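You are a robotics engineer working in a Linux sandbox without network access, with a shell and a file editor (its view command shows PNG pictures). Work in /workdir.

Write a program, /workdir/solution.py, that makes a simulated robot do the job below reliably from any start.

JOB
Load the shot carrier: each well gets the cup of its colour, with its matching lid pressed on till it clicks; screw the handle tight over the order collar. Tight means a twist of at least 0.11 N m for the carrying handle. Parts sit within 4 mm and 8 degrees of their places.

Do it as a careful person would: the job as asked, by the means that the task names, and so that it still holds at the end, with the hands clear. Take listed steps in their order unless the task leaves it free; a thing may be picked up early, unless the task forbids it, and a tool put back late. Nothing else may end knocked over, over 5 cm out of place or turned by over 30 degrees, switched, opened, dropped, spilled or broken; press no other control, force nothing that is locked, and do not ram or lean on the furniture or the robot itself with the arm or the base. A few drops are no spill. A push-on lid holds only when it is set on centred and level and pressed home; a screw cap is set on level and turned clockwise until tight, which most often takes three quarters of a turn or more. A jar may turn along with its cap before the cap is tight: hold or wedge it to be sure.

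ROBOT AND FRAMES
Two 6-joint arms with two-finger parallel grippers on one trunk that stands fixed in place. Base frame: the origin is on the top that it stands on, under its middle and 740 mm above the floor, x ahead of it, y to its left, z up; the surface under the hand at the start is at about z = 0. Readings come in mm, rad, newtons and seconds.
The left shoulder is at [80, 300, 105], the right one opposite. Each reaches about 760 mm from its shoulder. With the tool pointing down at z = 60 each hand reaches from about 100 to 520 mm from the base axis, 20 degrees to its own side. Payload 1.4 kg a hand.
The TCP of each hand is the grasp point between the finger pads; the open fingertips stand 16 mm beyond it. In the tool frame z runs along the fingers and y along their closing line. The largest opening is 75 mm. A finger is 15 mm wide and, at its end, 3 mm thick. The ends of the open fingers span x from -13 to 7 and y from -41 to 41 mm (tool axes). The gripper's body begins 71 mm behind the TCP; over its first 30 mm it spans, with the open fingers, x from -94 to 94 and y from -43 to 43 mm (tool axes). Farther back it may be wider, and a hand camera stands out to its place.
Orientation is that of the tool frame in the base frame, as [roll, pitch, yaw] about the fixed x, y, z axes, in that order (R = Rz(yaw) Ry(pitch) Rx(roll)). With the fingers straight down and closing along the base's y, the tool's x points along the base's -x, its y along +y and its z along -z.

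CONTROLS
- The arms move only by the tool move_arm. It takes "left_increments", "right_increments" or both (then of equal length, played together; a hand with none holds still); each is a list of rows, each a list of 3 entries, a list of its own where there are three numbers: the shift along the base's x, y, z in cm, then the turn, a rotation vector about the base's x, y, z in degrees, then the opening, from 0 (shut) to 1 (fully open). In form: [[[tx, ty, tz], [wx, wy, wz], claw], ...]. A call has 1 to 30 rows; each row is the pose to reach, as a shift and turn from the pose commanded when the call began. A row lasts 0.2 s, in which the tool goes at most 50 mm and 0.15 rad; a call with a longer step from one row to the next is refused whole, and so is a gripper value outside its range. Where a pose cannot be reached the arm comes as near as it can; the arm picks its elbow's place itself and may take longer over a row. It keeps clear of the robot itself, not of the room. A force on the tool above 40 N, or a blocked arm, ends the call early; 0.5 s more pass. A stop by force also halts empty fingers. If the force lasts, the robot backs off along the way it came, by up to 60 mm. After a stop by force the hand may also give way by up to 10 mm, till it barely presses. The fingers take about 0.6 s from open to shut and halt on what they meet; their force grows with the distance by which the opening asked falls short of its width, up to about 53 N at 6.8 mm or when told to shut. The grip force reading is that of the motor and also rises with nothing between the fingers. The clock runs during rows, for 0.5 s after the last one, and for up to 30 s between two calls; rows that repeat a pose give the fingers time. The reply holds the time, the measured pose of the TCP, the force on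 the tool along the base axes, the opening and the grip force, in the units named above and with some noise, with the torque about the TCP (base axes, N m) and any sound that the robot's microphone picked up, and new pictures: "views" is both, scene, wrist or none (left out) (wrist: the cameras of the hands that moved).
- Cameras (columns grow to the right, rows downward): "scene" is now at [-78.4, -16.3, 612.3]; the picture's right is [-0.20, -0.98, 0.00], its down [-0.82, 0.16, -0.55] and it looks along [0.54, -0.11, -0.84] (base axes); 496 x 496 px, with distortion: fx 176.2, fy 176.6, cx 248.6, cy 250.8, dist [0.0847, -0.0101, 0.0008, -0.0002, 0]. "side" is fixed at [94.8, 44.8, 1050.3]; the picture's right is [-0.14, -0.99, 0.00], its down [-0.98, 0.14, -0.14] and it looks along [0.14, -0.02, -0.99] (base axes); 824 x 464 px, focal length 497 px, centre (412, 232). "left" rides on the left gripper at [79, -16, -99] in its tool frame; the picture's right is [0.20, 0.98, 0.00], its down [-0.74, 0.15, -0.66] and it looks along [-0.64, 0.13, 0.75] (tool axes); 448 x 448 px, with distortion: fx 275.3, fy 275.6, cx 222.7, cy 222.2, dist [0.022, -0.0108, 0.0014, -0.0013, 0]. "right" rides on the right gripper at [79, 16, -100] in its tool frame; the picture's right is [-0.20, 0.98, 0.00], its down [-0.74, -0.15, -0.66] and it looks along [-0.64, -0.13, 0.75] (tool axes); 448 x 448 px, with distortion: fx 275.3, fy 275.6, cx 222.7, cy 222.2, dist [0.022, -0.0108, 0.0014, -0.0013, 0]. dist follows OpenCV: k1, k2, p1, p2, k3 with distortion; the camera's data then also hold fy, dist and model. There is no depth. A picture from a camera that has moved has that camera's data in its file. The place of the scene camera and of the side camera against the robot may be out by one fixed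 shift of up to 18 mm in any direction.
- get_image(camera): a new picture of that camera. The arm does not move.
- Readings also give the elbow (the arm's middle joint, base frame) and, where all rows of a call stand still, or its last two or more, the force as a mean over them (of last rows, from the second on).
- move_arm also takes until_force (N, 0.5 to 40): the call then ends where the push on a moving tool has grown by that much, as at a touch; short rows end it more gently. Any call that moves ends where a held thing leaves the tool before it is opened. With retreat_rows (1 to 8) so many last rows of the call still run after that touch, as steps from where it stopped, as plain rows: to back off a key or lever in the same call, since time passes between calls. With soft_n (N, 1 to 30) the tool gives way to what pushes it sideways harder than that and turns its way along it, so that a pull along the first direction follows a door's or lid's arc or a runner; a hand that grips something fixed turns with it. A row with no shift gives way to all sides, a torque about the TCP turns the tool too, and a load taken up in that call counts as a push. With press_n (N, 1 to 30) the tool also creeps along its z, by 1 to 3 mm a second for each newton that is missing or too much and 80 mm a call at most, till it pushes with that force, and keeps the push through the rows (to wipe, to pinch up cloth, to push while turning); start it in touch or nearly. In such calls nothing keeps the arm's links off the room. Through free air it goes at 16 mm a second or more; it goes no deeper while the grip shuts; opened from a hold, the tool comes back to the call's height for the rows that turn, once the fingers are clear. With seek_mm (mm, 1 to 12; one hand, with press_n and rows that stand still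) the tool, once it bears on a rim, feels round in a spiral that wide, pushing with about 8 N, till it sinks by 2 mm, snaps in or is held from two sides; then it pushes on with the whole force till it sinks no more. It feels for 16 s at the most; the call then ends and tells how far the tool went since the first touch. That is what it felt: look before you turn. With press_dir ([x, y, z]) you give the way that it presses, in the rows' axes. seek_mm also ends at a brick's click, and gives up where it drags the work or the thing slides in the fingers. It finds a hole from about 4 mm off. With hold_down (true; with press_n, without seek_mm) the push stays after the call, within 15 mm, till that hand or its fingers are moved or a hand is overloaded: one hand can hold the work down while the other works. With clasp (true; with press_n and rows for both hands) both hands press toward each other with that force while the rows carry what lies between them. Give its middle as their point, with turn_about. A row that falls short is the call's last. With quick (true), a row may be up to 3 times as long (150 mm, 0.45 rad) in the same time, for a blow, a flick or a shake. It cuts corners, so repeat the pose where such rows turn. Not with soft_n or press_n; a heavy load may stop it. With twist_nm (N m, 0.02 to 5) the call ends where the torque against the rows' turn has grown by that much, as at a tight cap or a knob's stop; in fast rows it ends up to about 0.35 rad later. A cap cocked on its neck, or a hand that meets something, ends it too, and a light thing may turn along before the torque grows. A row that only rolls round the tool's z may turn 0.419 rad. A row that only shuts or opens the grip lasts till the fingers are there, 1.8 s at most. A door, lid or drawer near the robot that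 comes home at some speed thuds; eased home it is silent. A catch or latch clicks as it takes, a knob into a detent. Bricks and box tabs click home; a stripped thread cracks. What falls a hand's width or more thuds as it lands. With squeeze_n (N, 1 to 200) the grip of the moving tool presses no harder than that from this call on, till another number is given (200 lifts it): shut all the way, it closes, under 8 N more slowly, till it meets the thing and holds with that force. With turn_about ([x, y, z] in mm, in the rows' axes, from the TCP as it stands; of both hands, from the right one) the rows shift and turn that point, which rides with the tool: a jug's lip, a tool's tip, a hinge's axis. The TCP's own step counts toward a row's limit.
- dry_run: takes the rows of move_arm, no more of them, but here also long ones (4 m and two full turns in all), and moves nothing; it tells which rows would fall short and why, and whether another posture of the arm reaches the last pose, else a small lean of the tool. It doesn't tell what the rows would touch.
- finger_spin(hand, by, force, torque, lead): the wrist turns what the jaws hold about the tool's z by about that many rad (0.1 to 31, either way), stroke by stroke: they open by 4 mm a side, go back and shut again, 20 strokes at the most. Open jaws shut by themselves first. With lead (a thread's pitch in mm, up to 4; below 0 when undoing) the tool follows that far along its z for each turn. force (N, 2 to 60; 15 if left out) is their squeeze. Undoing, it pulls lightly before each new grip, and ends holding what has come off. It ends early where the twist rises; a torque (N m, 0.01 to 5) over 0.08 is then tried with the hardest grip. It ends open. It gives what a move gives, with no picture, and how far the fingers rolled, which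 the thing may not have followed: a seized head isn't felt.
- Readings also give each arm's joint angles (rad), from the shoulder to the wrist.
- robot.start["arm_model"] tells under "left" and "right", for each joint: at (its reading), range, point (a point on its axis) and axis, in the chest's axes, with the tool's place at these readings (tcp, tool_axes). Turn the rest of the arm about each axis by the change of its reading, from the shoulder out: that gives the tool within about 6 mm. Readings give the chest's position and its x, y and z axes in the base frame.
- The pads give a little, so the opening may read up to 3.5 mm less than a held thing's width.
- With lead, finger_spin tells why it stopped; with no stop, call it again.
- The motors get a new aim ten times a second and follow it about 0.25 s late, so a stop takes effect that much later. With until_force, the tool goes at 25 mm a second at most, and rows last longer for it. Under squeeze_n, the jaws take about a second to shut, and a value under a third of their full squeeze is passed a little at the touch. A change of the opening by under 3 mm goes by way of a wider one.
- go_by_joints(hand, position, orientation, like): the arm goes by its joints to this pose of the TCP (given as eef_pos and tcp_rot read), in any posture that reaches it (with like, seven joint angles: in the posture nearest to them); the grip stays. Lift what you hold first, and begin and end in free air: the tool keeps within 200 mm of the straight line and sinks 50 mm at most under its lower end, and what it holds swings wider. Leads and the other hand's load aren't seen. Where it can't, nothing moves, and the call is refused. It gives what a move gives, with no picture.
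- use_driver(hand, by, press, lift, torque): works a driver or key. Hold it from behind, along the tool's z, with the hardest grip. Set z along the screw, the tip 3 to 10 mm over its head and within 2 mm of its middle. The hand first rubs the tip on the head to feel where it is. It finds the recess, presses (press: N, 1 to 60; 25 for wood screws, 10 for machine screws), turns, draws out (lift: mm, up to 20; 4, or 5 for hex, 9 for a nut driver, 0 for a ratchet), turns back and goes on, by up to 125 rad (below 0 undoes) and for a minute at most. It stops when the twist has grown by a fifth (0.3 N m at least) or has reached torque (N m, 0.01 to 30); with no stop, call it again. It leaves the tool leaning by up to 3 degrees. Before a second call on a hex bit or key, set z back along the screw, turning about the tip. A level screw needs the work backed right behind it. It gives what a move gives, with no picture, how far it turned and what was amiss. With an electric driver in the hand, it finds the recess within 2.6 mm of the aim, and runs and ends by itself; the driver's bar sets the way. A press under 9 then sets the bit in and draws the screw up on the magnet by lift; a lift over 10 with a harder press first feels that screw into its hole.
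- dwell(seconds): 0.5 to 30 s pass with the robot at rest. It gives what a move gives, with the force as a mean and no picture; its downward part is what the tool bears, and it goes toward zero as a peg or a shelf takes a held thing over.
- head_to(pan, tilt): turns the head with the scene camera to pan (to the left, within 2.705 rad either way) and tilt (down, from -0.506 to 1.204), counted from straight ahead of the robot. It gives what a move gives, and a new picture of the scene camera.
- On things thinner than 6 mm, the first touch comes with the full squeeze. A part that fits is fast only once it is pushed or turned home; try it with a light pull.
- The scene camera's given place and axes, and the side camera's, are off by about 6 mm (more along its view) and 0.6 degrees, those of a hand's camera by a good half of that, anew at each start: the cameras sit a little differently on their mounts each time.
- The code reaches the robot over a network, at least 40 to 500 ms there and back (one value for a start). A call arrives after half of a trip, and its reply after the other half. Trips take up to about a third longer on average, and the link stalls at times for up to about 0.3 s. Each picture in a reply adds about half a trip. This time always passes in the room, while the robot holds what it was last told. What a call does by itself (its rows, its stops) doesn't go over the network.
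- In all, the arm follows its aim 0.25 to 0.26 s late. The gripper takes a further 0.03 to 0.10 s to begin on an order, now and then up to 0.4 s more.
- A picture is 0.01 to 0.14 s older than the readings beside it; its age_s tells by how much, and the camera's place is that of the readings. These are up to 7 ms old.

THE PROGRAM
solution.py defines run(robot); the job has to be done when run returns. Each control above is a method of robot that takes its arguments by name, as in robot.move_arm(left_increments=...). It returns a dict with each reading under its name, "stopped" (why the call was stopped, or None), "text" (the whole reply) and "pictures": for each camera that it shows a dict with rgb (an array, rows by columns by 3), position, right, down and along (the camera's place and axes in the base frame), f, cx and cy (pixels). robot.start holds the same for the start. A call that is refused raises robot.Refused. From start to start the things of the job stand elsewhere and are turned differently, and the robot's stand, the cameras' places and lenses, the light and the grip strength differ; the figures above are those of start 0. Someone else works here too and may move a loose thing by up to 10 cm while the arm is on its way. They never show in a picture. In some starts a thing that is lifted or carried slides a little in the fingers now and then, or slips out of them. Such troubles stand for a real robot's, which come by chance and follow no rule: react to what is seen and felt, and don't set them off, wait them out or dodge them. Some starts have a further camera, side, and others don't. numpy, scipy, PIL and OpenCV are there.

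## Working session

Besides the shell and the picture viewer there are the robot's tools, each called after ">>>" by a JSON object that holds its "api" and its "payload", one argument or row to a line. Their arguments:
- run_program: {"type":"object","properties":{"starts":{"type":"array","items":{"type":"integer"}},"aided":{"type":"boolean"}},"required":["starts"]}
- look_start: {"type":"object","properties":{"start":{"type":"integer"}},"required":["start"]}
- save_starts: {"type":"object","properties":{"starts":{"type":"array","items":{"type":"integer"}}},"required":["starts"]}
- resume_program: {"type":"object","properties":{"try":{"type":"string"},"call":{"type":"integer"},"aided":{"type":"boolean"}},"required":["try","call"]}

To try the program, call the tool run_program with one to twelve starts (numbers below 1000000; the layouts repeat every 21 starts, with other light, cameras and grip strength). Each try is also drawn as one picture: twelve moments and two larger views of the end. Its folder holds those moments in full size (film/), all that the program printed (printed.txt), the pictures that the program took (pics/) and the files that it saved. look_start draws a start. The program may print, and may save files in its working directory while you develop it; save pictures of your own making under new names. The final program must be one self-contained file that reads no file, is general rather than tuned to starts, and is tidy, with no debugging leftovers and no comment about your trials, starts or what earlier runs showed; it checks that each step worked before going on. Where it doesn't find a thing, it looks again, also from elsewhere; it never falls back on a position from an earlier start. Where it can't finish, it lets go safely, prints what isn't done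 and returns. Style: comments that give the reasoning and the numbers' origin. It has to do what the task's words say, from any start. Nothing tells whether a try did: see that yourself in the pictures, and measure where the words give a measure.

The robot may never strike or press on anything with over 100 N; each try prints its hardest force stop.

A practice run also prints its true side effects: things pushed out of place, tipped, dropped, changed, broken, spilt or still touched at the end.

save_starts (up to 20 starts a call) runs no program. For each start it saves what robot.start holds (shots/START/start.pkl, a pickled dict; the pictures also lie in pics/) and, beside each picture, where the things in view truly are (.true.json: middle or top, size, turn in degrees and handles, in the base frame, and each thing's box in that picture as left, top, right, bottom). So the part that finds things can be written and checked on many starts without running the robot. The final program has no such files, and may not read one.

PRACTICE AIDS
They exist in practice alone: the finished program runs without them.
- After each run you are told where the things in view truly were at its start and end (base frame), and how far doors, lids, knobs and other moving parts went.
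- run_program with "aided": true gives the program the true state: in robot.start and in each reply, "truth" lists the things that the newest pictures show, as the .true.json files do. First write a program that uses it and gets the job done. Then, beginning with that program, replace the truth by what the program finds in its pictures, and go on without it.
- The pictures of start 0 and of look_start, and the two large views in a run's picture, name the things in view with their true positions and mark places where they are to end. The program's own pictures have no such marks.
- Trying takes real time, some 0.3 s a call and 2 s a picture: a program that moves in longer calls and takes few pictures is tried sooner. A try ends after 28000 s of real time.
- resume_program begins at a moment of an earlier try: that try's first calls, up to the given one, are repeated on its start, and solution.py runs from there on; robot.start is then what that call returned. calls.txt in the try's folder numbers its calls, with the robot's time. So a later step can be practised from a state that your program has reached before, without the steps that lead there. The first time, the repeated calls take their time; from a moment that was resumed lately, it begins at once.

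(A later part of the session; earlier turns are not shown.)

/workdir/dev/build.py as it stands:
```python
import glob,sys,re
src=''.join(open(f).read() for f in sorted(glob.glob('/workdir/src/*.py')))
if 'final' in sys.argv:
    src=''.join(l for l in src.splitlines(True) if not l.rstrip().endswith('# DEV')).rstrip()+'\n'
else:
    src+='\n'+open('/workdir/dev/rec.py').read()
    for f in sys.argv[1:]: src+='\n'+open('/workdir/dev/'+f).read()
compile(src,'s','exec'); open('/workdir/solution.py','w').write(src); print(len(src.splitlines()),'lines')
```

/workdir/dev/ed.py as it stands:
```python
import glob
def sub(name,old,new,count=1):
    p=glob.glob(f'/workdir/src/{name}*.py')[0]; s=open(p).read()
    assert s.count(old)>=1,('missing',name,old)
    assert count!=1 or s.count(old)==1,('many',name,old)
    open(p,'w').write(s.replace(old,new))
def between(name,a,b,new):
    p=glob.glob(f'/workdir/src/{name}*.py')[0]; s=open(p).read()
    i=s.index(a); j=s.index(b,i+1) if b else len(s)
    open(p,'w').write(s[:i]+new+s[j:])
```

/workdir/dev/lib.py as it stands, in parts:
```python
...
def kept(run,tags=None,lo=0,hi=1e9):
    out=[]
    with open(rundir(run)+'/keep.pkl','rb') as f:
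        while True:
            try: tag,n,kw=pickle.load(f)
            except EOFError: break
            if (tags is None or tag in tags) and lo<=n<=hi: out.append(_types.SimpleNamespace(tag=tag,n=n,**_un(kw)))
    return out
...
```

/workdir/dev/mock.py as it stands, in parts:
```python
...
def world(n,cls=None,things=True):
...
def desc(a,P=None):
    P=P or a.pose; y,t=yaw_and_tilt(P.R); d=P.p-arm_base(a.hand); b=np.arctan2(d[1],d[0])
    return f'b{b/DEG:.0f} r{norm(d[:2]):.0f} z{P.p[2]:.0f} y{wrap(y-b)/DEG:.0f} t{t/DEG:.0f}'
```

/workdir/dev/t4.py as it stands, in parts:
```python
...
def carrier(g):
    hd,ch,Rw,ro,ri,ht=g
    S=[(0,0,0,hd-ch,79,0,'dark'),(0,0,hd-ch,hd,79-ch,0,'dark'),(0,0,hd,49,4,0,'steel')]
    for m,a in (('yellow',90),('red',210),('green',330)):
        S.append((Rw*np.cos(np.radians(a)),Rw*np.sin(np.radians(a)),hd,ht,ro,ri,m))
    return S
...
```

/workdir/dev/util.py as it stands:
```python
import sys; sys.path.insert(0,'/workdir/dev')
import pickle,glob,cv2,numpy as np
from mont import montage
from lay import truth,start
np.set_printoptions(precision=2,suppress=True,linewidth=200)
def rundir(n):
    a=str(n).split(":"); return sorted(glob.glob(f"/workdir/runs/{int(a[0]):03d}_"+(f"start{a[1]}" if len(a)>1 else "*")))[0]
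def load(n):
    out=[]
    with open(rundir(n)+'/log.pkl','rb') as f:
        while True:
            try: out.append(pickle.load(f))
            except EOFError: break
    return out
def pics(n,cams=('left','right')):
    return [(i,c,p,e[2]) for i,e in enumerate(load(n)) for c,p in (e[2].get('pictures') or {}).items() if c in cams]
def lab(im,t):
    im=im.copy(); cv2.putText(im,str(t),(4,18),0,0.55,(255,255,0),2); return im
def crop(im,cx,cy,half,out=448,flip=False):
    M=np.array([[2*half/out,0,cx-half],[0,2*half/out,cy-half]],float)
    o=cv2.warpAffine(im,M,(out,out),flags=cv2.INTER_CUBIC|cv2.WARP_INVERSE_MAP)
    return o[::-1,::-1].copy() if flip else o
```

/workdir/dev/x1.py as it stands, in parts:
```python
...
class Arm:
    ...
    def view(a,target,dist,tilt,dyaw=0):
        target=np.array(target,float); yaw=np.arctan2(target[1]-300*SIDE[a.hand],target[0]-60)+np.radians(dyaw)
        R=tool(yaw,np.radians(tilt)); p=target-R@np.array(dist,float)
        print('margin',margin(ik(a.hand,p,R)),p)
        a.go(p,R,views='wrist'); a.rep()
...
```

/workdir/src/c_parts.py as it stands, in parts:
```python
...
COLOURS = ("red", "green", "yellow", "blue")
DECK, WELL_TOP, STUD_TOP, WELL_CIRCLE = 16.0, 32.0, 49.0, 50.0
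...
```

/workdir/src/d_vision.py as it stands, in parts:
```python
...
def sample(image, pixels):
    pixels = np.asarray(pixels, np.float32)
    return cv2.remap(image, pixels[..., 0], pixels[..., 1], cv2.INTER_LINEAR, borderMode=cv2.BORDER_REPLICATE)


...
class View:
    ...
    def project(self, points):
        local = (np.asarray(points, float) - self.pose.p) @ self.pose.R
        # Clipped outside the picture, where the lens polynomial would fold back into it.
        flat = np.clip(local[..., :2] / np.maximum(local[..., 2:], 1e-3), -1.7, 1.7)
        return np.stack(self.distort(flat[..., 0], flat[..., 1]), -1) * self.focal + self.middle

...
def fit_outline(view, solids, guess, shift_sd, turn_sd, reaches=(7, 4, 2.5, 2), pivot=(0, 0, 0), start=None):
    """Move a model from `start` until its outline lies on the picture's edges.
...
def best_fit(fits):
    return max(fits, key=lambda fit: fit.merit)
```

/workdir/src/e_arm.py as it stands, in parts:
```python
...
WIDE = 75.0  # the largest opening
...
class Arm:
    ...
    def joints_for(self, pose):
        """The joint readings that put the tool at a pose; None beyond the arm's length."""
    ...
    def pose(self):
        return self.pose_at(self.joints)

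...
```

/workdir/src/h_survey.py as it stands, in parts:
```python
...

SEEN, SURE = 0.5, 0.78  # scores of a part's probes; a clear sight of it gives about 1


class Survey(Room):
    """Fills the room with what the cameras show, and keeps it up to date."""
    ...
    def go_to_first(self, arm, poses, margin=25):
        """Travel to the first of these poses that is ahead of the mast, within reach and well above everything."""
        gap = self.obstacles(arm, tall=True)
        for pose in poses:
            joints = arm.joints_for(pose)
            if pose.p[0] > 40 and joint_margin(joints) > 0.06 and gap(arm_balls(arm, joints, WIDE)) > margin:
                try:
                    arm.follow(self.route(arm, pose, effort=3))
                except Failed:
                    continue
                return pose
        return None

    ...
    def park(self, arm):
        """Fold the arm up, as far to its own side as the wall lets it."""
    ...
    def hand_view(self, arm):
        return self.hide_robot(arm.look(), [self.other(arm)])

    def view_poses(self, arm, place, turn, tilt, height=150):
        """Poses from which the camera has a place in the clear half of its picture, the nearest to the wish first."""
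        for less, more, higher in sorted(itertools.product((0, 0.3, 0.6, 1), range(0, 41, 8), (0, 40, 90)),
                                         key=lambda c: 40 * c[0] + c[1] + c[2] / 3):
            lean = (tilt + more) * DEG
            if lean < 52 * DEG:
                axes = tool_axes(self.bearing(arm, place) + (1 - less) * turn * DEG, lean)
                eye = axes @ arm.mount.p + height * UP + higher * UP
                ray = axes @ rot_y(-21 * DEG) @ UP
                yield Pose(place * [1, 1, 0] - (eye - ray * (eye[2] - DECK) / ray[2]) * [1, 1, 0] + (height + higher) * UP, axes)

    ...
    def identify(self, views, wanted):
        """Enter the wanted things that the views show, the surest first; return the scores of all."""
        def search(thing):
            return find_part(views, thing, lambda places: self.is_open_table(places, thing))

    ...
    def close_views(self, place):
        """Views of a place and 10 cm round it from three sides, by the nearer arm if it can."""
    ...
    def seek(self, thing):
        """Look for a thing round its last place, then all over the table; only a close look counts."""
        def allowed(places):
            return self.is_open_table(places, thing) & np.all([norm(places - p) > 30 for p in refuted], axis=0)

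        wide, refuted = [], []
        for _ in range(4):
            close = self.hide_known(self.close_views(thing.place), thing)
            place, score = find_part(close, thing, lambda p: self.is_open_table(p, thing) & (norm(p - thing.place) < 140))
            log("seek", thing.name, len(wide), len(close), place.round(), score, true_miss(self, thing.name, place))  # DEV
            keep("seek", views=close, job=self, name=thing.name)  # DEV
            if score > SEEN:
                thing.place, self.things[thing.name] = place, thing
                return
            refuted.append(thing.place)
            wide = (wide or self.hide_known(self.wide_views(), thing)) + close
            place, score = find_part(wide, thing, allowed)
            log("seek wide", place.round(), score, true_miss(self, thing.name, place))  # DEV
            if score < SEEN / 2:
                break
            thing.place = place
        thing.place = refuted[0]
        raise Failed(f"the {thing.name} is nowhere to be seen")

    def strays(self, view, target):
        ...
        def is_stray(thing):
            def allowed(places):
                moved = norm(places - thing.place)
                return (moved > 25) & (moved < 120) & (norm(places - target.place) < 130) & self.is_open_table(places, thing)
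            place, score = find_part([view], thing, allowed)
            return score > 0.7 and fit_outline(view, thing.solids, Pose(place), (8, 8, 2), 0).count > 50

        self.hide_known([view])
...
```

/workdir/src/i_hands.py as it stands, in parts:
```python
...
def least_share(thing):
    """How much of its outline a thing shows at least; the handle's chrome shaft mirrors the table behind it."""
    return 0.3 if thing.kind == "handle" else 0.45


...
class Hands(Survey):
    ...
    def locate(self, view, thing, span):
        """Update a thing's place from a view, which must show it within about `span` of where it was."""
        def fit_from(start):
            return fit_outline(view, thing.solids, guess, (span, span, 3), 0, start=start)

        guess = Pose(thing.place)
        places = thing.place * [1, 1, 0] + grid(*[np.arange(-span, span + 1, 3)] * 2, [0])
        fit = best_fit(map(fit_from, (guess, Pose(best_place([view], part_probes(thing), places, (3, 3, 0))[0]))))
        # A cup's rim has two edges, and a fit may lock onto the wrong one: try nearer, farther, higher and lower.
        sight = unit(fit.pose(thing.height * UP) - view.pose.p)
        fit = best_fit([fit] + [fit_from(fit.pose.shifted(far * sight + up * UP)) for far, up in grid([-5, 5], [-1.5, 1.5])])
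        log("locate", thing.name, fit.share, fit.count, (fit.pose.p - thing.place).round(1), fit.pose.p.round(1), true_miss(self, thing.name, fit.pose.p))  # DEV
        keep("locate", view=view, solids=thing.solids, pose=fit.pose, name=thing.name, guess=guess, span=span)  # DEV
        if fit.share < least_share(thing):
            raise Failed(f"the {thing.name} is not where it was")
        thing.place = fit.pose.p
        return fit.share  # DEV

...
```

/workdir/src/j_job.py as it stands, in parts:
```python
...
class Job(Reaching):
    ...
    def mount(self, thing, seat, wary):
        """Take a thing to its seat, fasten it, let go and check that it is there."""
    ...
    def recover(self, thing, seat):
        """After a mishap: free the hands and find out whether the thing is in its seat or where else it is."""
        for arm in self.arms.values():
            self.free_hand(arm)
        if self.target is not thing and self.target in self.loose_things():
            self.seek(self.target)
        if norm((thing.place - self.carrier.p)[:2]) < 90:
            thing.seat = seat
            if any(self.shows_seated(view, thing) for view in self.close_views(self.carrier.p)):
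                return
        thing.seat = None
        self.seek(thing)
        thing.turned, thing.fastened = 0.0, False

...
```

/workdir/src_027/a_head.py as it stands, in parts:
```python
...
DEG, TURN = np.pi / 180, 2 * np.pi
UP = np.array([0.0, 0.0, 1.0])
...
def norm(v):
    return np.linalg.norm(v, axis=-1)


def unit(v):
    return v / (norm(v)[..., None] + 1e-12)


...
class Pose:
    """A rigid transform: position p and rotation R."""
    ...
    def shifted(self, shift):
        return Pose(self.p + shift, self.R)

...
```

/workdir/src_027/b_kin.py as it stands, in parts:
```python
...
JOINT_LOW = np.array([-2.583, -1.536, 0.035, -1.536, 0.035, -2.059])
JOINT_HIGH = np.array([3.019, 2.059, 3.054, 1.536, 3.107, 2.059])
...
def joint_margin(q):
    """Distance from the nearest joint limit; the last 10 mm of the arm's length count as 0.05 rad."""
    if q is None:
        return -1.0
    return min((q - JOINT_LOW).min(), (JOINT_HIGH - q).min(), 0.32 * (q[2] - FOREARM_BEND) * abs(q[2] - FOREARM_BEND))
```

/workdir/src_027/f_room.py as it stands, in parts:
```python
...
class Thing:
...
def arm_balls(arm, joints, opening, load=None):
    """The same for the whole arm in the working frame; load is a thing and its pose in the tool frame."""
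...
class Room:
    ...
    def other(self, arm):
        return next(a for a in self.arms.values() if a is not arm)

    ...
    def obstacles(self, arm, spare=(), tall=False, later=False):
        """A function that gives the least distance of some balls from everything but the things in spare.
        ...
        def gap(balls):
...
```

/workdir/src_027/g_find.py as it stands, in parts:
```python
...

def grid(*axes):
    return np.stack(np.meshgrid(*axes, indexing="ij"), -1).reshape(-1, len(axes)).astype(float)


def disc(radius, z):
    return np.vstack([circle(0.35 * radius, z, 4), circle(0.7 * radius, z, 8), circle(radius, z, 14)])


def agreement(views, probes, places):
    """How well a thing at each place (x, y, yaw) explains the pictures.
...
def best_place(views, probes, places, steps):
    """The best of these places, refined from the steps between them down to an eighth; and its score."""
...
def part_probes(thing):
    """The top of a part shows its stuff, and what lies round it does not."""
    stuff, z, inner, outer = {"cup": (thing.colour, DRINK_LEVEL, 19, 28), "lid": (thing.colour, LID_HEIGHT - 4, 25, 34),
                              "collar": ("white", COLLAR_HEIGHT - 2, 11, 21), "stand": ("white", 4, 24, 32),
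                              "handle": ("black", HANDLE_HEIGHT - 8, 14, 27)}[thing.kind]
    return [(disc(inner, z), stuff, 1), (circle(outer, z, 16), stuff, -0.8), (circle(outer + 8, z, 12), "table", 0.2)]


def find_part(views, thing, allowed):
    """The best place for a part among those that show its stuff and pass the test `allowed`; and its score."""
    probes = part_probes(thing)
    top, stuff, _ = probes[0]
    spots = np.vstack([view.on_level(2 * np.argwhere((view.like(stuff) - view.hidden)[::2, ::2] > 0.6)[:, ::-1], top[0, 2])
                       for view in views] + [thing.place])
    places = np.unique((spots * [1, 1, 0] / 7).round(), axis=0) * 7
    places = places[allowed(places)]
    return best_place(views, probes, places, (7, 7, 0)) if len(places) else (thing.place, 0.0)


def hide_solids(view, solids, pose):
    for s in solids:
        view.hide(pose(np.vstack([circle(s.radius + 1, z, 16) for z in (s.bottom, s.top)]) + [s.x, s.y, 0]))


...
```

```bash
cd /workdir/runs; for k in handle collar lid cup; do echo $k; grep "locate.* $k " 02[789]_*/out.txt 033_*/out.txt | sed -E "s/_start/:/; s/.out.txt:\[/ /; s/ [0-9]+s\] locate.* $k / /; s/  +/ /g" | awk '$3>=0.3' | sort -k4 -n | head -7 | cut -c1-100; done
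```

```text
handle
033:190 245 0.36 5 [-1.7 1. 1.9] [ 80.1 -183.2 1.9] T[ 8 15 -2] t0
027:107 224 0.76 56 [13.2 -0.4 2.2] [ 158.5 -225.7 2.2] T[-1 -2 -2] t0
027:113 223 0.70 67 [10.1 8.7 2.8] [ 60.8 -125.2 2.8] T[ 2 -4 -3] t0
027:107 226 0.63 78 [ 0.8 -0.3 -0.8] [ 159.3 -226. 1.4] T[-2 -1 -1] t0
027:113 225 0.68 88 [1.4 0.4 0.2] [ 62.2 -124.8 3. ] T[ 1 -4 -3] t0
027:114 241 0.61 90 [0.2 1. 0.2] [430. 15.9 -0.8] T[-1 -2 1] t0
027:110 252 0.61 91 [ 0. 0.6 -0.1] [ 290.4 -434.1 -1.1] T[-2 -1 1] t0
collar
029:64 94 0.74 66 [-0.1 0.2 -0.3] [ 325.9 -213.5 -0.6] T[-1 1 1] t0
029:169 85 0.76 67 [-0.1 1. 0.1] [ 323.5 -212.3 -0.2] T[-1 2 0] t0
027:113 76 0.77 68 [0.8 0.5 0.6] [342.4 -77.2 0.6] T[-2 -1 -1] t0
029:148 84 0.79 70 [ 0.3 -1. -0.6] [ 309.9 -203.3 -1.1] T[-2 3 1] t0
033:134 75 0.79 70 [1. 1.4 0.3] [341.1 -76.9 0.2] T[-3 -1 0] t0
033:136 66 0.80 70 [0.2 0.4 0.1] [ 276.7 -198.3 0. ] T[3 0 0] t0
027:106 87 0.81 71 [ 0.1 -0.1 -0.5] [ 320. -216.1 -1. ] T[0 1 1] t0
lid
029:43 283 0.68 52 [ 1.3 1. -3.1] [281.3 169. -3.1] T[-1 0 3] t0
029:43 307 0.77 59 [ 1.9 2.8 -6.3] [263.5 19.9 -6.3] T[-3 0 6] t0
028:123 198 0.97 60 [-0.1 0.5 0.9] [114.5 -34.1 0.9] T[ 5 -3 -1] t0
033:133 185 0.80 61 [-0. -0.4 -0.2] [ 263.8 -306.9 2. ] T[ 1 0 -2] t0
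027:112 154 0.81 62 [-0.3 0.7 -0.1] [ 252.3 -307.6 1. ] T[ 6 -2 -1] t0
027:109 170 0.83 63 [-0.2 -0.1 0.2] [243.5 -3. -0.7] T[-1 1 1] t0
027:114 183 0.82 63 [ 0.5 -0.2 -0.4] [435.1 -58.6 -0.8] T[ 0 -5 1] t0
cup
027:106 154 1.00 22 [0.7 0.4 0.2] [776.8 42. 0.2] T[ 0 -7 0] t0
027:106 173 0.52 32 [ 6.4 7.5 -3.2] [748.7 -27.5 -3.2] T[ 2 -6 3] t0
029:85 208 0.38 46 [ 7.9 7. -2.8] [710.6 -12.2 -2.8] T[ 11 8 -13] t83
029:85 224 0.38 48 [ 5.6 5. -2. ] [707.8 -13.8 -2. ] T[ 13 9 -14] t83
029:85 216 0.39 49 [ 6.5 6.7 -2.7] [708.3 -12.6 -2.7] T[ 13 8 -13] t83
029:85 232 0.39 50 [ 5.5 3.8 -2.5] [709. -12.8 -2.5] T[ 12 8 -13] t83
029:85 240 0.47 55 [ 9.2 5. -4.2] [713.1 -10.8 -4.2] T[ 8 6 -12] t83
```

```bash
cd /workdir/dev; cat > /tmp/e.py <<'EOF'
from ed import *
between('h_','    def close_views','    def wide_views','''    def close_views(self, place):
        """Views of a place and 10 cm round it from three sides, by the nearer arm as far as it can."""
        def is_new(eye):
            return all(unit(eye - place) @ unit(view.pose.p - place) < np.cos(15 * DEG) for view in views)

        views = []
        for arm in sorted(self.arms.values(), key=lambda a: norm(a.base - place)):
            if len(views) < 2:
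                self.park(self.other(arm))
                for turn in (45, 0, -45, 90, 130, -90, -130):
                    poses = (pose for pose in self.view_poses(arm, place, turn, 0, 180) if is_new(pose(arm.mount.p)))
                    if len(views) < 3 and self.go_to_first(arm, poses):
                        views.append(self.hand_view(arm))
        return views

''')
EOF
PYTHONPATH=. python3 /tmp/e.py; cat > t63.py <<'EOF'
from mock import *
for n,names in ((1,['handle','red lid','yellow cup','green cup']),(8,['handle','red lid']),(2,['handle']),(3,['handle']),(6,['green cup']),(12,['yellow cup']),(11,['green lid']),(10,['handle'])):
    job=world(n,Job)
    for name in names:
        t=time.time(); th=job.things[name]; r0=job.robot.rows; vs=job.close_views(th.place)
        print(n,name,th.place[:2],[(v.pose.p.round().astype(int).tolist(),round(float(1-sample(v.hidden,v.project(disc(th.radius,th.height)+th.place)[None]).mean()),1)) for v in vs],job.robot.rows-r0,round(time.time()-t,1))
        for a in job.arms.values(): job.park(a)
EOF
python3 t63.py
```

```text
1 handle [  87. -160.] [([76, 20, 256], 0.2), ([67, 184, 207], 0.0), ([271, 46, 224], 0.9)] 93 0.3
1 red lid [  76. -123.] [([63, 221, 207], 1.0), ([229, 42, 240], 1.0), ([268, 163, 207], 1.0)] 60 0.2
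1 yellow cup [767.  37.] [([423, 51, 207], 1.0), ([444, 157, 207], 1.0), ([440, 296, 247], 1.0)] 55 0.1
1 green cup [600.  57.] [([278, -65, 207], 1.0), ([348, 170, 224], 1.0), ([444, 285, 224], 1.0)] 71 0.1
8 handle [  51. -136.] [([58, 207, 206], 0.0), ([212, 19, 240], 1.0), ([258, 137, 206], 1.0)] 79 0.3
8 red lid [110.  99.] [([15, 252, 255], 1.0), ([123, 279, 255], 1.0)] 47 0.1
2 handle [ 143. -219.] [([108, 1, 239], 1.0), ([89, 119, 206], 1.0), ([304, 3, 223], 0.0)] 70 0.2
3 handle [129.   9.] [([10, 83, 269], 1.0), ([97, 145, 269], 1.0), ([203, 128, 269], 1.0)] 66 0.1
6 green cup [ 72. 144.] [([225, -17, 238], 0.5), ([63, -197, 205], 0.0), ([265, -137, 205], 0.3)] 81 0.2
12 yellow cup [ 90. -63.] [([200, -204, 253], 0.6), ([73, -201, 267], 1.0), ([-22, -203, 253], 1.0)] 76 0.1
11 green lid [ 722. -398.] [([409, -532, 205], 1.0), ([385, -348, 205], 1.0), ([461, -179, 205], 1.0)] 53 0.1
10 handle [517. -69.] [([432, -329, 222], 1.0), ([319, -169, 238], 1.0), ([306, 0, 238], 1.0)] 62 0.1
```

```bash
cd /workdir/dev; cat > t64.py <<'EOF'
from mock import *
job=world(1,Job); a=job.arms['right']; th=job.things['handle']; gap=job.obstacles(a,tall=True)
for turn in (0,45,70,90,110,-45,-90):
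  for tilt in (0,-10,-20):
    out=[]
    for h in (150,180,220):
        p=next(job.view_poses(a,th.place,turn,tilt,h)); q=a.joints_for(p)
        out.append(f'{desc(a,p)} m{joint_margin(q):.2f} j{np.argmin(np.minimum(q-JOINT_LOW,JOINT_HIGH-q))} g{gap(arm_balls(a,q,WIDE)):.0f}')
    print(turn,tilt,' | '.join(out))
EOF
python3 t64.py
```

```text
0 0 b72 r133 z150 y7 t0 m0.05 j3 g31 | b71 r122 z180 y8 t0 m-0.07 j3 g33 | b70 r107 z220 y9 t0 m-0.24 j3 g23
0 -10 b73 r156 z150 y6 t-10 m-0.02 j3 g30 | b73 r151 z180 y6 t-10 m-0.14 j3 g50 | b73 r143 z220 y7 t-10 m-0.30 j3 g54
0 -20 b74 r179 z150 y5 t-20 m-0.12 j3 g30 | b74 r179 z180 y5 t-20 m-0.24 j3 g40 | b74 r178 z220 y5 t-20 m-0.40 j3 g40
45 0 b72 r148 z150 y52 t0 m0.06 j3 g31 | b68 r141 z180 y56 t0 m-0.07 j3 g35 | b63 r133 z220 y61 t0 m-0.23 j3 g30
45 -10 b78 r163 z150 y46 t-10 m0.00 j3 g20 | b77 r159 z180 y47 t-10 m-0.12 j3 g26 | b75 r154 z220 y49 t-10 m-0.28 j3 g34
45 -20 b84 r180 z150 y41 t-20 m-0.08 j3 g-39 | b83 r180 z180 y41 t-20 m-0.20 j3 g-39 | b83 r179 z220 y41 t-20 m-0.36 j3 g-38
70 0 b73 r155 z150 y76 t0 m0.05 j3 g31 | b69 r153 z180 y80 t0 m-0.07 j3 g30 | b63 r151 z220 y86 t0 m-0.23 j3 g30
70 -10 b81 r162 z150 y68 t-10 m0.02 j3 g16 | b80 r160 z180 y70 t-10 m-0.10 j3 g21 | b77 r158 z220 y72 t-10 m-0.26 j3 g28
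70 -20 b89 r173 z150 y61 t-20 m-0.04 j3 g-10 | b88 r172 z180 y61 t-20 m-0.16 j3 g-10 | b88 r172 z220 y61 t-20 m-0.32 j3 g-9
90 0 b75 r159 z150 y94 t0 m0.03 j3 g22 | b71 r160 z180 y98 t0 m-0.08 j3 g24 | b66 r163 z220 y103 t0 m-0.23 j3 g28
90 -10 b84 r159 z150 y85 t-10 m0.02 j3 g30 | b82 r159 z180 y87 t-10 m-0.09 j3 g34 | b79 r159 z220 y90 t-10 m-0.24 j3 g36
90 -20 b92 r163 z150 y77 t-20 m-0.02 j3 g30 | b92 r163 z180 y77 t-20 m-0.14 j3 g32 | b91 r163 z220 y78 t-20 m-0.29 j3 g32
110 0 b78 r161 z150 y111 t0 m0.01 j3 g12 | b74 r166 z180 y115 t0 m-0.09 j3 g17 | b69 r173 z220 y120 t0 m-0.24 j3 g25
110 -10 b86 r154 z150 y103 t-10 m0.02 j3 g24 | b84 r156 z180 y105 t-10 m-0.09 j3 g25 | b81 r158 z220 y108 t-10 m-0.23 j3 g25
110 -20 b94 r151 z150 y95 t-20 m-0.01 j3 g27 | b94 r151 z180 y95 t-20 m-0.13 j3 g38 | b94 r151 z220 y95 t-20 m-0.28 j3 g60
-45 0 b77 r124 z150 y-43 t0 m0.03 j3 g25 | b81 r116 z180 y-47 t0 m-0.10 j3 g17 | b87 r106 z220 y-53 t0 m-0.27 j3 g12
-45 -10 b71 r142 z150 y-37 t-10 m-0.02 j3 g30 | b72 r137 z180 y-38 t-10 m-0.14 j3 g43 | b74 r131 z220 y-40 t-10 m-0.30 j3 g62
-45 -20 b66 r161 z150 y-32 t-20 m-0.09 j3 g30 | b66 r160 z180 y-32 t-20 m-0.21 j3 g60 | b66 r160 z220 y-32 t-20 m-0.37 j3 g65
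-90 0 b84 r127 z150 y-95 t0 m-0.03 j3 g5 | b89 r128 z180 y-100 t0 m-0.14 j3 g1 | b96 r132 z220 y-106 t0 m-0.28 j3 g1
-90 -10 b73 r127 z150 y-84 t-10 m-0.03 j3 g10 | b76 r127 z180 y-87 t-10 m-0.14 j3 g17 | b79 r126 z220 y-90 t-10 m-0.29 j3 g40
-90 -20 b63 r131 z150 y-74 t-20 m-0.07 j3 g22 | b63 r131 z180 y-74 t-20 m-0.18 j3 g24 | b64 r131 z220 y-75 t-20 m-0.34 j3 g62
```

```bash
cd /workdir/dev; cat > /tmp/e.py <<'EOF'
from ed import *
sub('h_','''range(0, 41, 8), (0, 40, 90)),
                                         key=lambda c: 40 * c[0] + c[1] + c[2] / 3):''','''range(0, 41, 8), {150 - height, 0, 40, 90}),
                                         key=lambda c: 40 * c[0] + c[1] + abs(c[2]) / 3):''')
sub('h_','joint_margin(joints) > 0.06 and gap','joint_margin(joints) > 0.04 and gap')
between('h_','    def close_views','    def wide_views','''    def close_views(self, place, height):
        """Views of a place and 10 cm round it from three sides, by the nearer arm as far as it can.

        A view in which the robot stands before or behind a thing of this height does not count.
        """
        def is_new(eye):
            return all(unit(eye - place) @ unit(view.pose.p - place) < np.cos(15 * DEG) for view in views)

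        def count():
            return sum(sample(view.hidden, view.project(place + disc(20, height))[None]).mean() < 0.3 for view in views)

        views = []
        for arm in sorted(self.arms.values(), key=lambda a: norm(a.base - place)):
            if count() < 2:
                self.park(self.other(arm))
                for turn in (45, 0, -45, 90, -90):
                    poses = (pose for pose in self.view_poses(arm, place, turn, 0, 180) if is_new(pose(arm.mount.p)))
                    if count() < 3 and self.go_to_first(arm, poses):
                        views.append(self.hand_view(arm))
        return views

''')
sub('h_','self.close_views(thing.place), thing)','self.close_views(thing.place, thing.height), thing)')
sub('j_','self.close_views(self.carrier.p))','self.close_views(self.carrier.p, STUD_TOP))')
EOF
PYTHONPATH=. python3 /tmp/e.py; sed -i 's/close_views(th.place)/close_views(th.place,th.height)/' t63.py; python3 t63.py
cat > t65.py <<'EOF'
from lib import *
import re,os
def fit_part(view, thing, place, span):
    def fit_from(start): return fit_outline(view, thing.solids, guess, (span, span, 3), 0, start=start)
    guess = Pose(place)
    places = place * [1, 1, 0] + grid(*[np.arange(-span, span + 1, 3)] * 2, [0])
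    fit = best_fit(map(fit_from, (guess, Pose(best_place([view], part_probes(thing), places, (3, 3, 0))[0]))))
    sight = unit(fit.pose(thing.height * UP) - view.pose.p)
    return best_fit([fit] + [fit_from(fit.pose.shifted(far * sight + up * UP)) for far, up in grid([-5, 5], [-1.5, 1.5])])
for d in sorted(glob.glob('../runs/02[7-9]_*')+glob.glob('../runs/033_*'))[int(sys.argv[1])::2]:
    run=f"{int(d.split('/')[-1][:3])}:{d.split('start')[-1]}"
    lines={int(l.split()[0][1:]):l for l in open(d+'/out.txt') if re.search(r'\] seek (?!wide)',l)}
    if not lines: continue
    for k in kept(run,['seek']):
        l=lines[k.n]; m=re.search(r'\d+ \d+ \[(.*?)\] (\S+) T\[(.*)\] t(\d+)',l); place=np.array(m[1].split(),float); th=Thing(*( (k.name.split()[1],k.name.split()[0]) if ' ' in k.name else (k.name,None)),place); T=np.array(m[3].split(),float)
        fits=[fit_part(v,th,place,9) for v in k.views]; good=[f for f in fits if f.share>0.55 and f.count>45]
        e=norm((np.average([f.pose.p for f in good],0,[f.count for f in good])-place-T)[:2]) if good else -1
        print(k.name.split()[-1],run,k.n,m[2],f'{norm(T[:2]):.0f} {e:.0f} t{m[4]}','|',*[f'{f.share:.2f}/{f.count}' for f in sorted(fits,key=lambda f:-f.count)],flush=True)
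EOF
(python3 t65.py 0 > /tmp/a0 & python3 t65.py 1 > /tmp/a1; wait); cat /tmp/a0 /tmp/a1 > /tmp/a; awk '$6>=0{n[$1]++;a[$1]+=$5^2;b[$1]+=$6^2} END{for(k in n)print k,n[k],sqrt(a[k]/n[k]),sqrt(b[k]/n[k])}' /tmp/a; awk '($6>9)||($5>9&&$5<30)||($6<0&&$5<30)' /tmp/a; awk '$6<0' /tmp/a | sort -t'|' -k2 | tail -12
```

```text
1 handle [  87. -160.] [([137, -234, 249], 1.0), ([44, -238, 249], 1.0)] 52 0.3
1 red lid [  76. -123.] [([133, -192, 249], 1.0), ([7, -180, 249], 1.0), ([208, -206, 223], 1.0)] 91 1.0
1 yellow cup [767.  37.] [([423, 51, 207], 1.0), ([444, 157, 207], 1.0), ([440, 296, 247], 1.0)] 55 0.1
1 green cup [600.  57.] [([278, -65, 207], 1.0), ([348, 170, 224], 1.0), ([444, 285, 224], 1.0)] 71 0.1
8 handle [  51. -136.] [([142, -218, 237], 0.7), ([56, -225, 249], 0.9), ([60, -292, 224], 0.1), ([140, -131, 249], 1.0)] 93 2.1
8 red lid [110.  99.] [([33, 145, 251], 1.0), ([76, 235, 269], 1.0), ([156, 176, 251], 1.0)] 64 0.1
2 handle [ 143. -219.] [([108, 1, 239], 1.0), ([89, 119, 206], 1.0), ([304, 3, 223], 0.0)] 70 0.2
3 handle [129.   9.] [([10, 83, 269], 1.0), ([97, 145, 269], 1.0), ([203, 128, 269], 1.0)] 66 0.1
6 green cup [ 72. 144.] [([4, 203, 251], 1.0), ([63, 267, 239], 1.0), ([131, 212, 251], 1.0)] 65 0.1
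12 yellow cup [ 90. -63.] [([175, -173, 267], 0.8), ([73, -201, 267], 1.0), ([-20, -148, 267], 1.0)] 78 0.1
11 green lid [ 722. -398.] [([409, -532, 205], 1.0), ([452, -358, 222], 1.0), ([461, -179, 205], 1.0)] 55 0.1
10 handle [517. -69.] [([432, -329, 222], 1.0), ([319, -169, 238], 1.0), ([306, 0, 238], 1.0)] 62 0.1
lid 18 5.41603 5.61743
cup 84 7.57345 6.80598
handle 24 9.76388 17.4571
collar 5 3.28634 2.72029
handle 27:113 70 0.88 11 2 t0 | 0.94/179 0.90/36 0.81/35
cup 28:123 69 0.72 3 11 t0 | 0.84/78 0.82/76 0.92/66
handle 29:148 56 0.72 10 8 t0 | 0.79/80 0.00/0 0.00/0
handle 29:43 64 0.68 19 37 t0 | 0.70/46 0.00/0 0.00/0
handle 29:64 81 0.75 17 7 t0 | 0.89/65 0.00/0 0.00/0
cup 28:127 75 0.87 8 11 t0 | 0.74/116 0.71/112 0.71/109
cup 28:127 209 0.80 16 16 t0 | 0.93/88 0.88/83 0.84/82
cup 28:127 221 0.78 16 15 t0 | 0.95/90 0.89/84 0.83/82
cup 28:127 233 0.79 15 16 t0 | 0.87/85 0.89/84 0.86/81
cup 28:127 245 0.79 16 17 t0 | 0.89/85 0.87/83 0.81/80
cup 28:127 257 0.78 19 18 t0 | 0.93/87 0.84/83 0.81/80
cup 28:127 269 0.78 15 15 t0 | 0.91/86 0.88/84 0.81/80
handle 29:127 67 0.72 24 48 t0 | 0.65/47 0.00/0 0.00/0
handle 29:169 71 0.74 17 42 t0 | 0.66/48 1.00/12 0.00/0
cup 29:85 194 0.56 25 15 t83 | 0.56/57 0.54/53 0.43/43
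cup 29:85 206 0.58 24 -1 t83 | 0.51/50 0.49/49 0.41/40
cup 29:85 214 0.57 25 15 t83 | 0.61/60 0.47/46 0.39/39
cup 29:85 222 0.57 24 -1 t83 | 0.51/50 0.47/46 0.40/40
cup 29:85 230 0.58 22 9 t83 | 0.55/54 0.49/49 0.42/42
cup 29:85 238 0.58 20 12 t83 | 0.56/55 0.52/51 0.41/41
handle 33:190 80 0.70 17 39 t0 | 0.64/47 0.00/0 0.00/0
handle 33:190 477 0.54 67 -1 t86 | 0.13/18 0.12/17 0.26/12 0.05/6
handle 33:190 431 0.72 67 -1 t86 | 0.14/19 0.13/18 0.27/13
handle 27:109 548 0.48 511 -1 t100 | 0.18/28 0.18/28 0.17/24
handle 27:109 417 0.43 692 -1 t100 | 0.20/21 0.07/13 0.07/11
handle 27:109 344 0.47 508 -1 t100 | 0.20/31 0.19/29 0.14/18
handle 27:109 500 0.47 510 -1 t100 | 0.20/31 0.19/30 0.13/17
handle 27:109 468 0.51 590 -1 t100 | 0.35/19 0.00/0 0.00/0
handle 27:109 409 0.47 591 -1 t100 | 0.36/20 0.00/0 0.00/0
handle 27:109 556 0.53 260 -1 t100 | 0.36/70 0.28/53 0.20/38
handle 33:190 259 0.48 64 -1 t0 | 0.38/16 0.37/15 0.00/0
cup 29:85 222 0.57 24 -1 t83 | 0.51/50 0.47/46 0.40/40
cup 29:85 206 0.58 24 -1 t83 | 0.51/50 0.49/49 0.41/40
```

```bash
cd /workdir/dev; grep -n "def close_views" ../src/h_survey.py; cat > /tmp/e.py <<'EOF'
from ed import *
sub('g_','''def hide_solids(''','''def shows(view, thing, place):
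    """Whether a view has the thing's outline at about this place; a shadow or a printed picture has under 0.4 of it."""
    fit = fit_outline(view, thing.solids, Pose(place), (8, 8, 2), 0)
    return fit.share > 0.5 and fit.count > 48


def hide_solids(''')
sub('h_','''            return score > 0.7 and fit_outline(view, thing.solids, Pose(place), (8, 8, 2), 0).count > 50
''','''            return score > 0.7 and shows(view, thing, place)
''')
sub('h_','''            if score > SEEN:
                thing.place, self''','''            if score > SEEN and any(shows(view, thing, place) for view in close):
                thing.place, self''')
sub('i_h','''        if fit.share < least_share(thing):
            raise''','''        if fit.share < least_share(thing) or fit.count < 25:
            raise''')
EOF
PYTHONPATH=. python3 /tmp/e.py; sed -n '/def seek/,/def strays/p' ../src/h_survey.py; ./o 27:115 settle | grep "handle" | head -12 | cut -c1-120;  ./o 27:109 settle | grep -n "handle\|FAILED\|lowered" | sed -n 12,48p | cut -c1-140
```

```text
155:    def close_views(self, place, height):
    def seek(self, thing):
        """Look for a thing round its last place, then all over the table; only a close look counts."""
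        def allowed(places):
            return self.is_open_table(places, thing) & np.all([norm(places - p) > 30 for p in refuted], axis=0)

        wide, refuted = [], []
        for _ in range(4):
            close = self.hide_known(self.close_views(thing.place, thing.height), thing)
            place, score = find_part(close, thing, lambda p: self.is_open_table(p, thing) & (norm(p - thing.place) < 140))
            log("seek", thing.name, len(wide), len(close), place.round(), score, true_miss(self, thing.name, place))  # DEV
            keep("seek", views=close, job=self, name=thing.name)  # DEV
            if score > SEEN and any(shows(view, thing, place) for view in close):
                thing.place, self.things[thing.name] = place, thing
                return
            refuted.append(thing.place)
            wide = (wide or self.hide_known(self.wide_views(), thing)) + close
            place, score = find_part(wide, thing, allowed)
            log("seek wide", place.round(), score, true_miss(self, thing.name, place))  # DEV
            if score < SEEN / 2:
                break
            thing.place = place
        thing.place = refuted[0]
        raise Failed(f"the {thing.name} is nowhere to be seen")

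    def strays(self, view, target):
[54 109s] found handle [17. -561. 0.] 0.64 T[498 491 0] t0
[57 128s] seek handle 0 1 [130. -639. 0.] 0.53 T[385 569 0] t0
[217 535s] plan handle 13.94 right 25.00 -79.10 56.00 103.43
[220 547s] locate handle 0.11 16 [4.2 1.7 -6.6] [134.2 -637.5 -6.6] T[379 569 7] t0
[220 547s] FAILED the handle is not where it was
[227 562s] seek handle 0 3 [213. -653. 0.] 0.51 T[301 584 0] t0
[227 562s] plan handle 13.94 right 25.00 -67.15 56.00 103.43
[229 568s] locate handle 0.06 8 [-3.7 0.4 1. ] [208.9 -652.4 1. ] T[304 584 -1] t0
[229 568s] FAILED the handle is not where it was
[236 583s] seek handle 0 3 [245. -671. 0.] 0.45 T[268 602 0] t0
[262 640s] seek handle 12 3 [497. -581. 0.] 0.46 T[16 512 0] t0
[269 660s] seek handle 15 3 [514. -67. 0.] 0.66 T[-1 -2 0] t0
165:[205 528s] lowered to -3 [0.7 1.2 0.1] [-7.8, -7.3, -1.9] T[-1 0 0] t1
193:[233 601s] lowered to -3 [1.9 0.3 0.8] [-1.6, -1.4, -1.3] T[-2 0 0] t1
203:[242 630s] plan handle 16.90 right 30.00 47.87 56.00 83.14
204:[244 635s] locate handle 0.83 114 [-0.2 1.1 -0.5] [303. -22.1 -0.5] T[0 2 1] t0
205:[246 640s] locate handle 0.88 129 [0.9 -0.4 -0.6] [303.9 -22.5 -1.1] T[-1 2 1] t0
206:[248 645s] locate handle 0.71 107 [-0. -0.1 -0. ] [303.9 -22.6 -1.2] T[-1 3 1] t0
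210:[251 650s] grip handle 30.40 0.71 104 [7.2 0.4 19.7] [-0.3 -2.4 0.2] T[-2 1 1] t1
211:[251 650s] FAILED the right arm does not reach [429. -58. 195.]
212:[254 659s] lowered to -4 [2.5 0.6 -0.6] [-1, -0.3, -1.1] T[0 4 0] t0
213:[256 662s] let go handle T[-1 2 1] t0
214:[264 681s] seek handle 0 3 [302. -29. 0.] 1.03 T[-1 3 0] t0
215:[264 681s] plan handle 16.90 right 30.00 47.44 56.00 83.14
216:[266 686s] locate handle 0.90 120 [-0.6 0.1 -0.8] [301.3 -28.8 -0.8] T[-1 3 1] t0
217:[268 691s] locate handle 0.86 126 [0. 0.1 -0.3] [301.3 -28.7 -1. ] T[-1 3 1] t0
218:[270 696s] locate handle 0.68 104 [0. 0.2 -0.3] [301.3 -28.5 -1.3] T[-1 2 1] t0
221:[273 700s] grip handle 30.70 0.71 107 [-0.9 0.4 -1.2] [-0.4 -2. 0.2] T[0 2 -1] t1
222:[275 708s] grip handle 30.70 0.73 109 [-0.1 -0.5 0.4] [0.4 0.2 -0.2] T[0 1 -1] t2
226:[277 713s] grip handle 30.70 0.79 117 [-12.5 -1.8 8.3] [0.7 -6. -0.3] T[-4 -12 0] t3
229:[279 718s] grip handle 30.70 0.72 106 [-0.1 -0.3 0.5] [0.2 0.2 -0.1] T[-2 -8 0] t8
232:[281 722s] grip handle 30.70 0.76 112 [-0. -0.1 -0.1] [0. -0.1 -0. ] T[-3 -9 0] t7
235:[283 726s] grip handle 30.70 0.71 105 [0.3 0.3 -0.1] [-0.2 0.2 0.1] T[-2 -8 0] t8
238:[285 731s] grip handle 30.70 0.70 103 [-0.3 -0.4 0.2] [0.3 -0.1 -0.1] T[-2 -9 0] t8
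241:[286 735s] lowered to -3 [0. 0.5 -3.7] [8.1, 2.4, 2.1] T[-3 -9 -4] t8
253:[302 768s] FAILED the handle did not stay on the stud
255:[310 785s] seated? handle 0.21 33 1.88 T[-57 34 -39] t100
257:[310 785s] seated? handle 0.14 18 2.27 T[-57 34 -38] t100
259:[310 785s] seated? handle 0.28 37 1.89 T[-58 34 -39] t100
260:[317 805s] seek handle 0 3 [358. -134. 0.] 0.46 T[15 109 -4] t100
262:[344 869s] seek handle 12 3 [254. -519. 0.] 0.47 T[119 494 -4] t100
264:[352 894s] seek handle 15 3 [371. -644. 0.] 0.48 T[2 619 -4] t100
266:[358 910s] seek handle 18 3 [538. -935. 0.] 0.30 T[-165 910 -4] t100
268:[358 910s] FAILED the handle is nowhere to be seen
270:[368 934s] seated? handle 0.20 32 2.05 T[-57 34 -39] t100
272:[368 934s] seated? handle 0.11 14 2.61 T[-57 34 -38] t100
274:[368 934s] seated? handle 0.35 48 1.79 T[-57 34 -39] t100
275:[375 954s] seek handle 0 3 [355. -135. 0.] 0.47 T[18 111 -4] t100
277:[401 1016s] seek handle 12 3 [364. -647. 0.] 0.42 T[9 623 -4] t100
```

```bash
cd /workdir/dev; cat > /tmp/e.py <<'EOF'
from ed import *
sub('g_','''def shows(view, thing, place):
    """Whether a view has the thing's outline at about this place; a shadow or a printed picture has under 0.4 of it."""
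    fit = fit_outline(view, thing.solids, Pose(place), (8, 8, 2), 0)
    return fit.share > 0.5 and fit.count > 48


''','')
sub('g_','def find_part(','''def any_shows(views, thing, place):
    """Whether a view has the thing's outline at about this place; a shadow or a printed picture has under 0.4 of it."""
    fits = (fit_outline(view, thing.solids, Pose(place), (8, 8, 2), 0) for view in views)
    return any(fit.share > 0.5 and fit.count > 48 for fit in fits)


def find_part(''')
sub('g_','''    return best_place(views, probes, places, (7, 7, 0)) if len(places) else (thing.place, 0.0)
''','''    places, choices = places[np.argsort(-agreement(views, probes, places))] if len(places) else places, []
    while len(places) and len(choices) < 15:
        choices.append(best_place(views, probes, places[:6], (7, 7, 0)))
        place, score = choices[-1]
        if score < 0.6 * choices[0][1]:
            break
        if any_shows(views, thing, place):
            return place, score
        places = places[norm(places - place) > 35]
    return choices[0] if choices else (thing.place, 0.0)
''')
sub('g_','''    """The best place for a part among those that show its stuff and pass the test `allowed`; and its score."""''',
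'''    """The best place for a part among those that show its stuff and pass the test `allowed`; and its score.

    Of places that score about alike, one that has the part's outline goes first.
    """''')
sub('h_','shows(view, thing, place)\n','any_shows([view], thing, place)\n')
sub('h_','any(shows(view, thing, place) for view in close)','any_shows(close, thing, place)')
EOF
PYTHONPATH=. python3 /tmp/e.py; cat > t66.py <<'EOF'
from lib import *
import re,time,lib
for d in sorted(glob.glob('../runs/02[5-9]_*')+glob.glob('../runs/033_*'))[int(sys.argv[1])::2]:
    run=f"{int(d.split('/')[-1][:3])}:{d.split('start')[-1]}"
    old={}
    for l in open(d+'/out.txt'):
        m=re.search(r'found (.*?) \[(.*?)\] (\S+)( T\[(.*)\])?',l)
        if m: old[m[1]]=(np.array(m[2].split(),float),float(m[3]),np.array((m[5] or '0 0 0').split(),float))
    k=kept(run,['survey'])[0]; t0=time.time()
    wanted = [Thing(kind, colour, np.zeros(3)) for kind in ("cup", "lid") for colour in COLOURS]+[Thing(kind, None, np.zeros(3)) for kind in ("collar", "handle", "stand")]
    sc=k.job.identify(k.views,wanted)
    print(run,f'{time.time()-t0:.0f}s',*[f'{t.name} {old[t.name][1]}/{norm(old[t.name][2]):.0f}>{s:.2f}/{norm(t.place-old[t.name][0]-old[t.name][2]):.0f};' for t,s in sc.items() if (norm(t.place-old[t.name][0])>6 or norm(old[t.name][2])>14) and (t.kind!='stand' or s>0.5 or old[t.name][1]>0.5)],flush=True)
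EOF
(OMP_NUM_THREADS=1 python3 t66.py 0 > /tmp/a0 & OMP_NUM_THREADS=1 python3 t66.py 1 > /tmp/a1; wait); cat /tmp/a0 /tmp/a1 | awk 'NF>2{print} NF==2{printf "%s ",$2}'
```

```text
7s 6s 6s 5s 6s 6s 7s 26:39 7s red cup 0.71/18>0.71/18;
6s 6s 6s 6s 6s 27:115 6s handle 0.64/699>0.58/0;
6s 6s 6s 6s 28:123 6s red cup 0.7/16>0.70/15;
6s 5s 6s 6s 5s 5s 10s 5s 5s 6s 5s 6s 6s 7s 6s 5s 6s 6s 6s 6s 6s 6s 6s 6s 6s 5s 5s 6s 6s 6s 5s 6s 6s 7s 6s 6s 6s 5s 6s 6s 5s 33:137 5s stand 0.88/0>0.69/144;
6s 6s 12s 
```

```bash
cd /workdir/dev; cat > /tmp/e.py <<'EOF'
from ed import *
sub('h_','''SEEN, SURE = 0.5, 0.78  # scores of a part's probes; a clear sight of it gives about 1


''','')
sub('g_','''def grid(''','''SEEN, SURE = 0.5, 0.78  # scores of a part's probes; a clear sight of it gives about 1


def grid(''')
between('g_','''    places, choices = places[''','''def hide_solids''','''    if not len(places):
        return thing.place, 0.0
    places, choices = places[np.argsort(-agreement(views, probes, places))], []
    while len(places) and len(choices) < 15:
        place, score = best_place(views, probes, places[:6], (7, 7, 0))
        choices.append((place, score))
        if score < 0.6 * choices[0][1]:
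            break
        if score > SURE or any_shows(views, thing, place):
            return place, score
        places = places[norm(places - place) > 35]
    return choices[0]


''')
sub('g_','Of places that score about alike, one that has the part\'s outline goes first.','Of doubtful places that score about alike, one that has the part\'s outline goes first.')
EOF
PYTHONPATH=. python3 /tmp/e.py; (OMP_NUM_THREADS=1 python3 t66.py 0 > /tmp/a0 & OMP_NUM_THREADS=1 python3 t66.py 1 > /tmp/a1; wait); cat /tmp/a0 /tmp/a1 | awk 'NF>2{print}'; python3 build.py
```

```text
26:39 5s red cup 0.71/18>0.71/18;
27:115 4s handle 0.64/699>0.58/0;
28:123 5s red cup 0.7/16>0.70/15;
1908 lines
```

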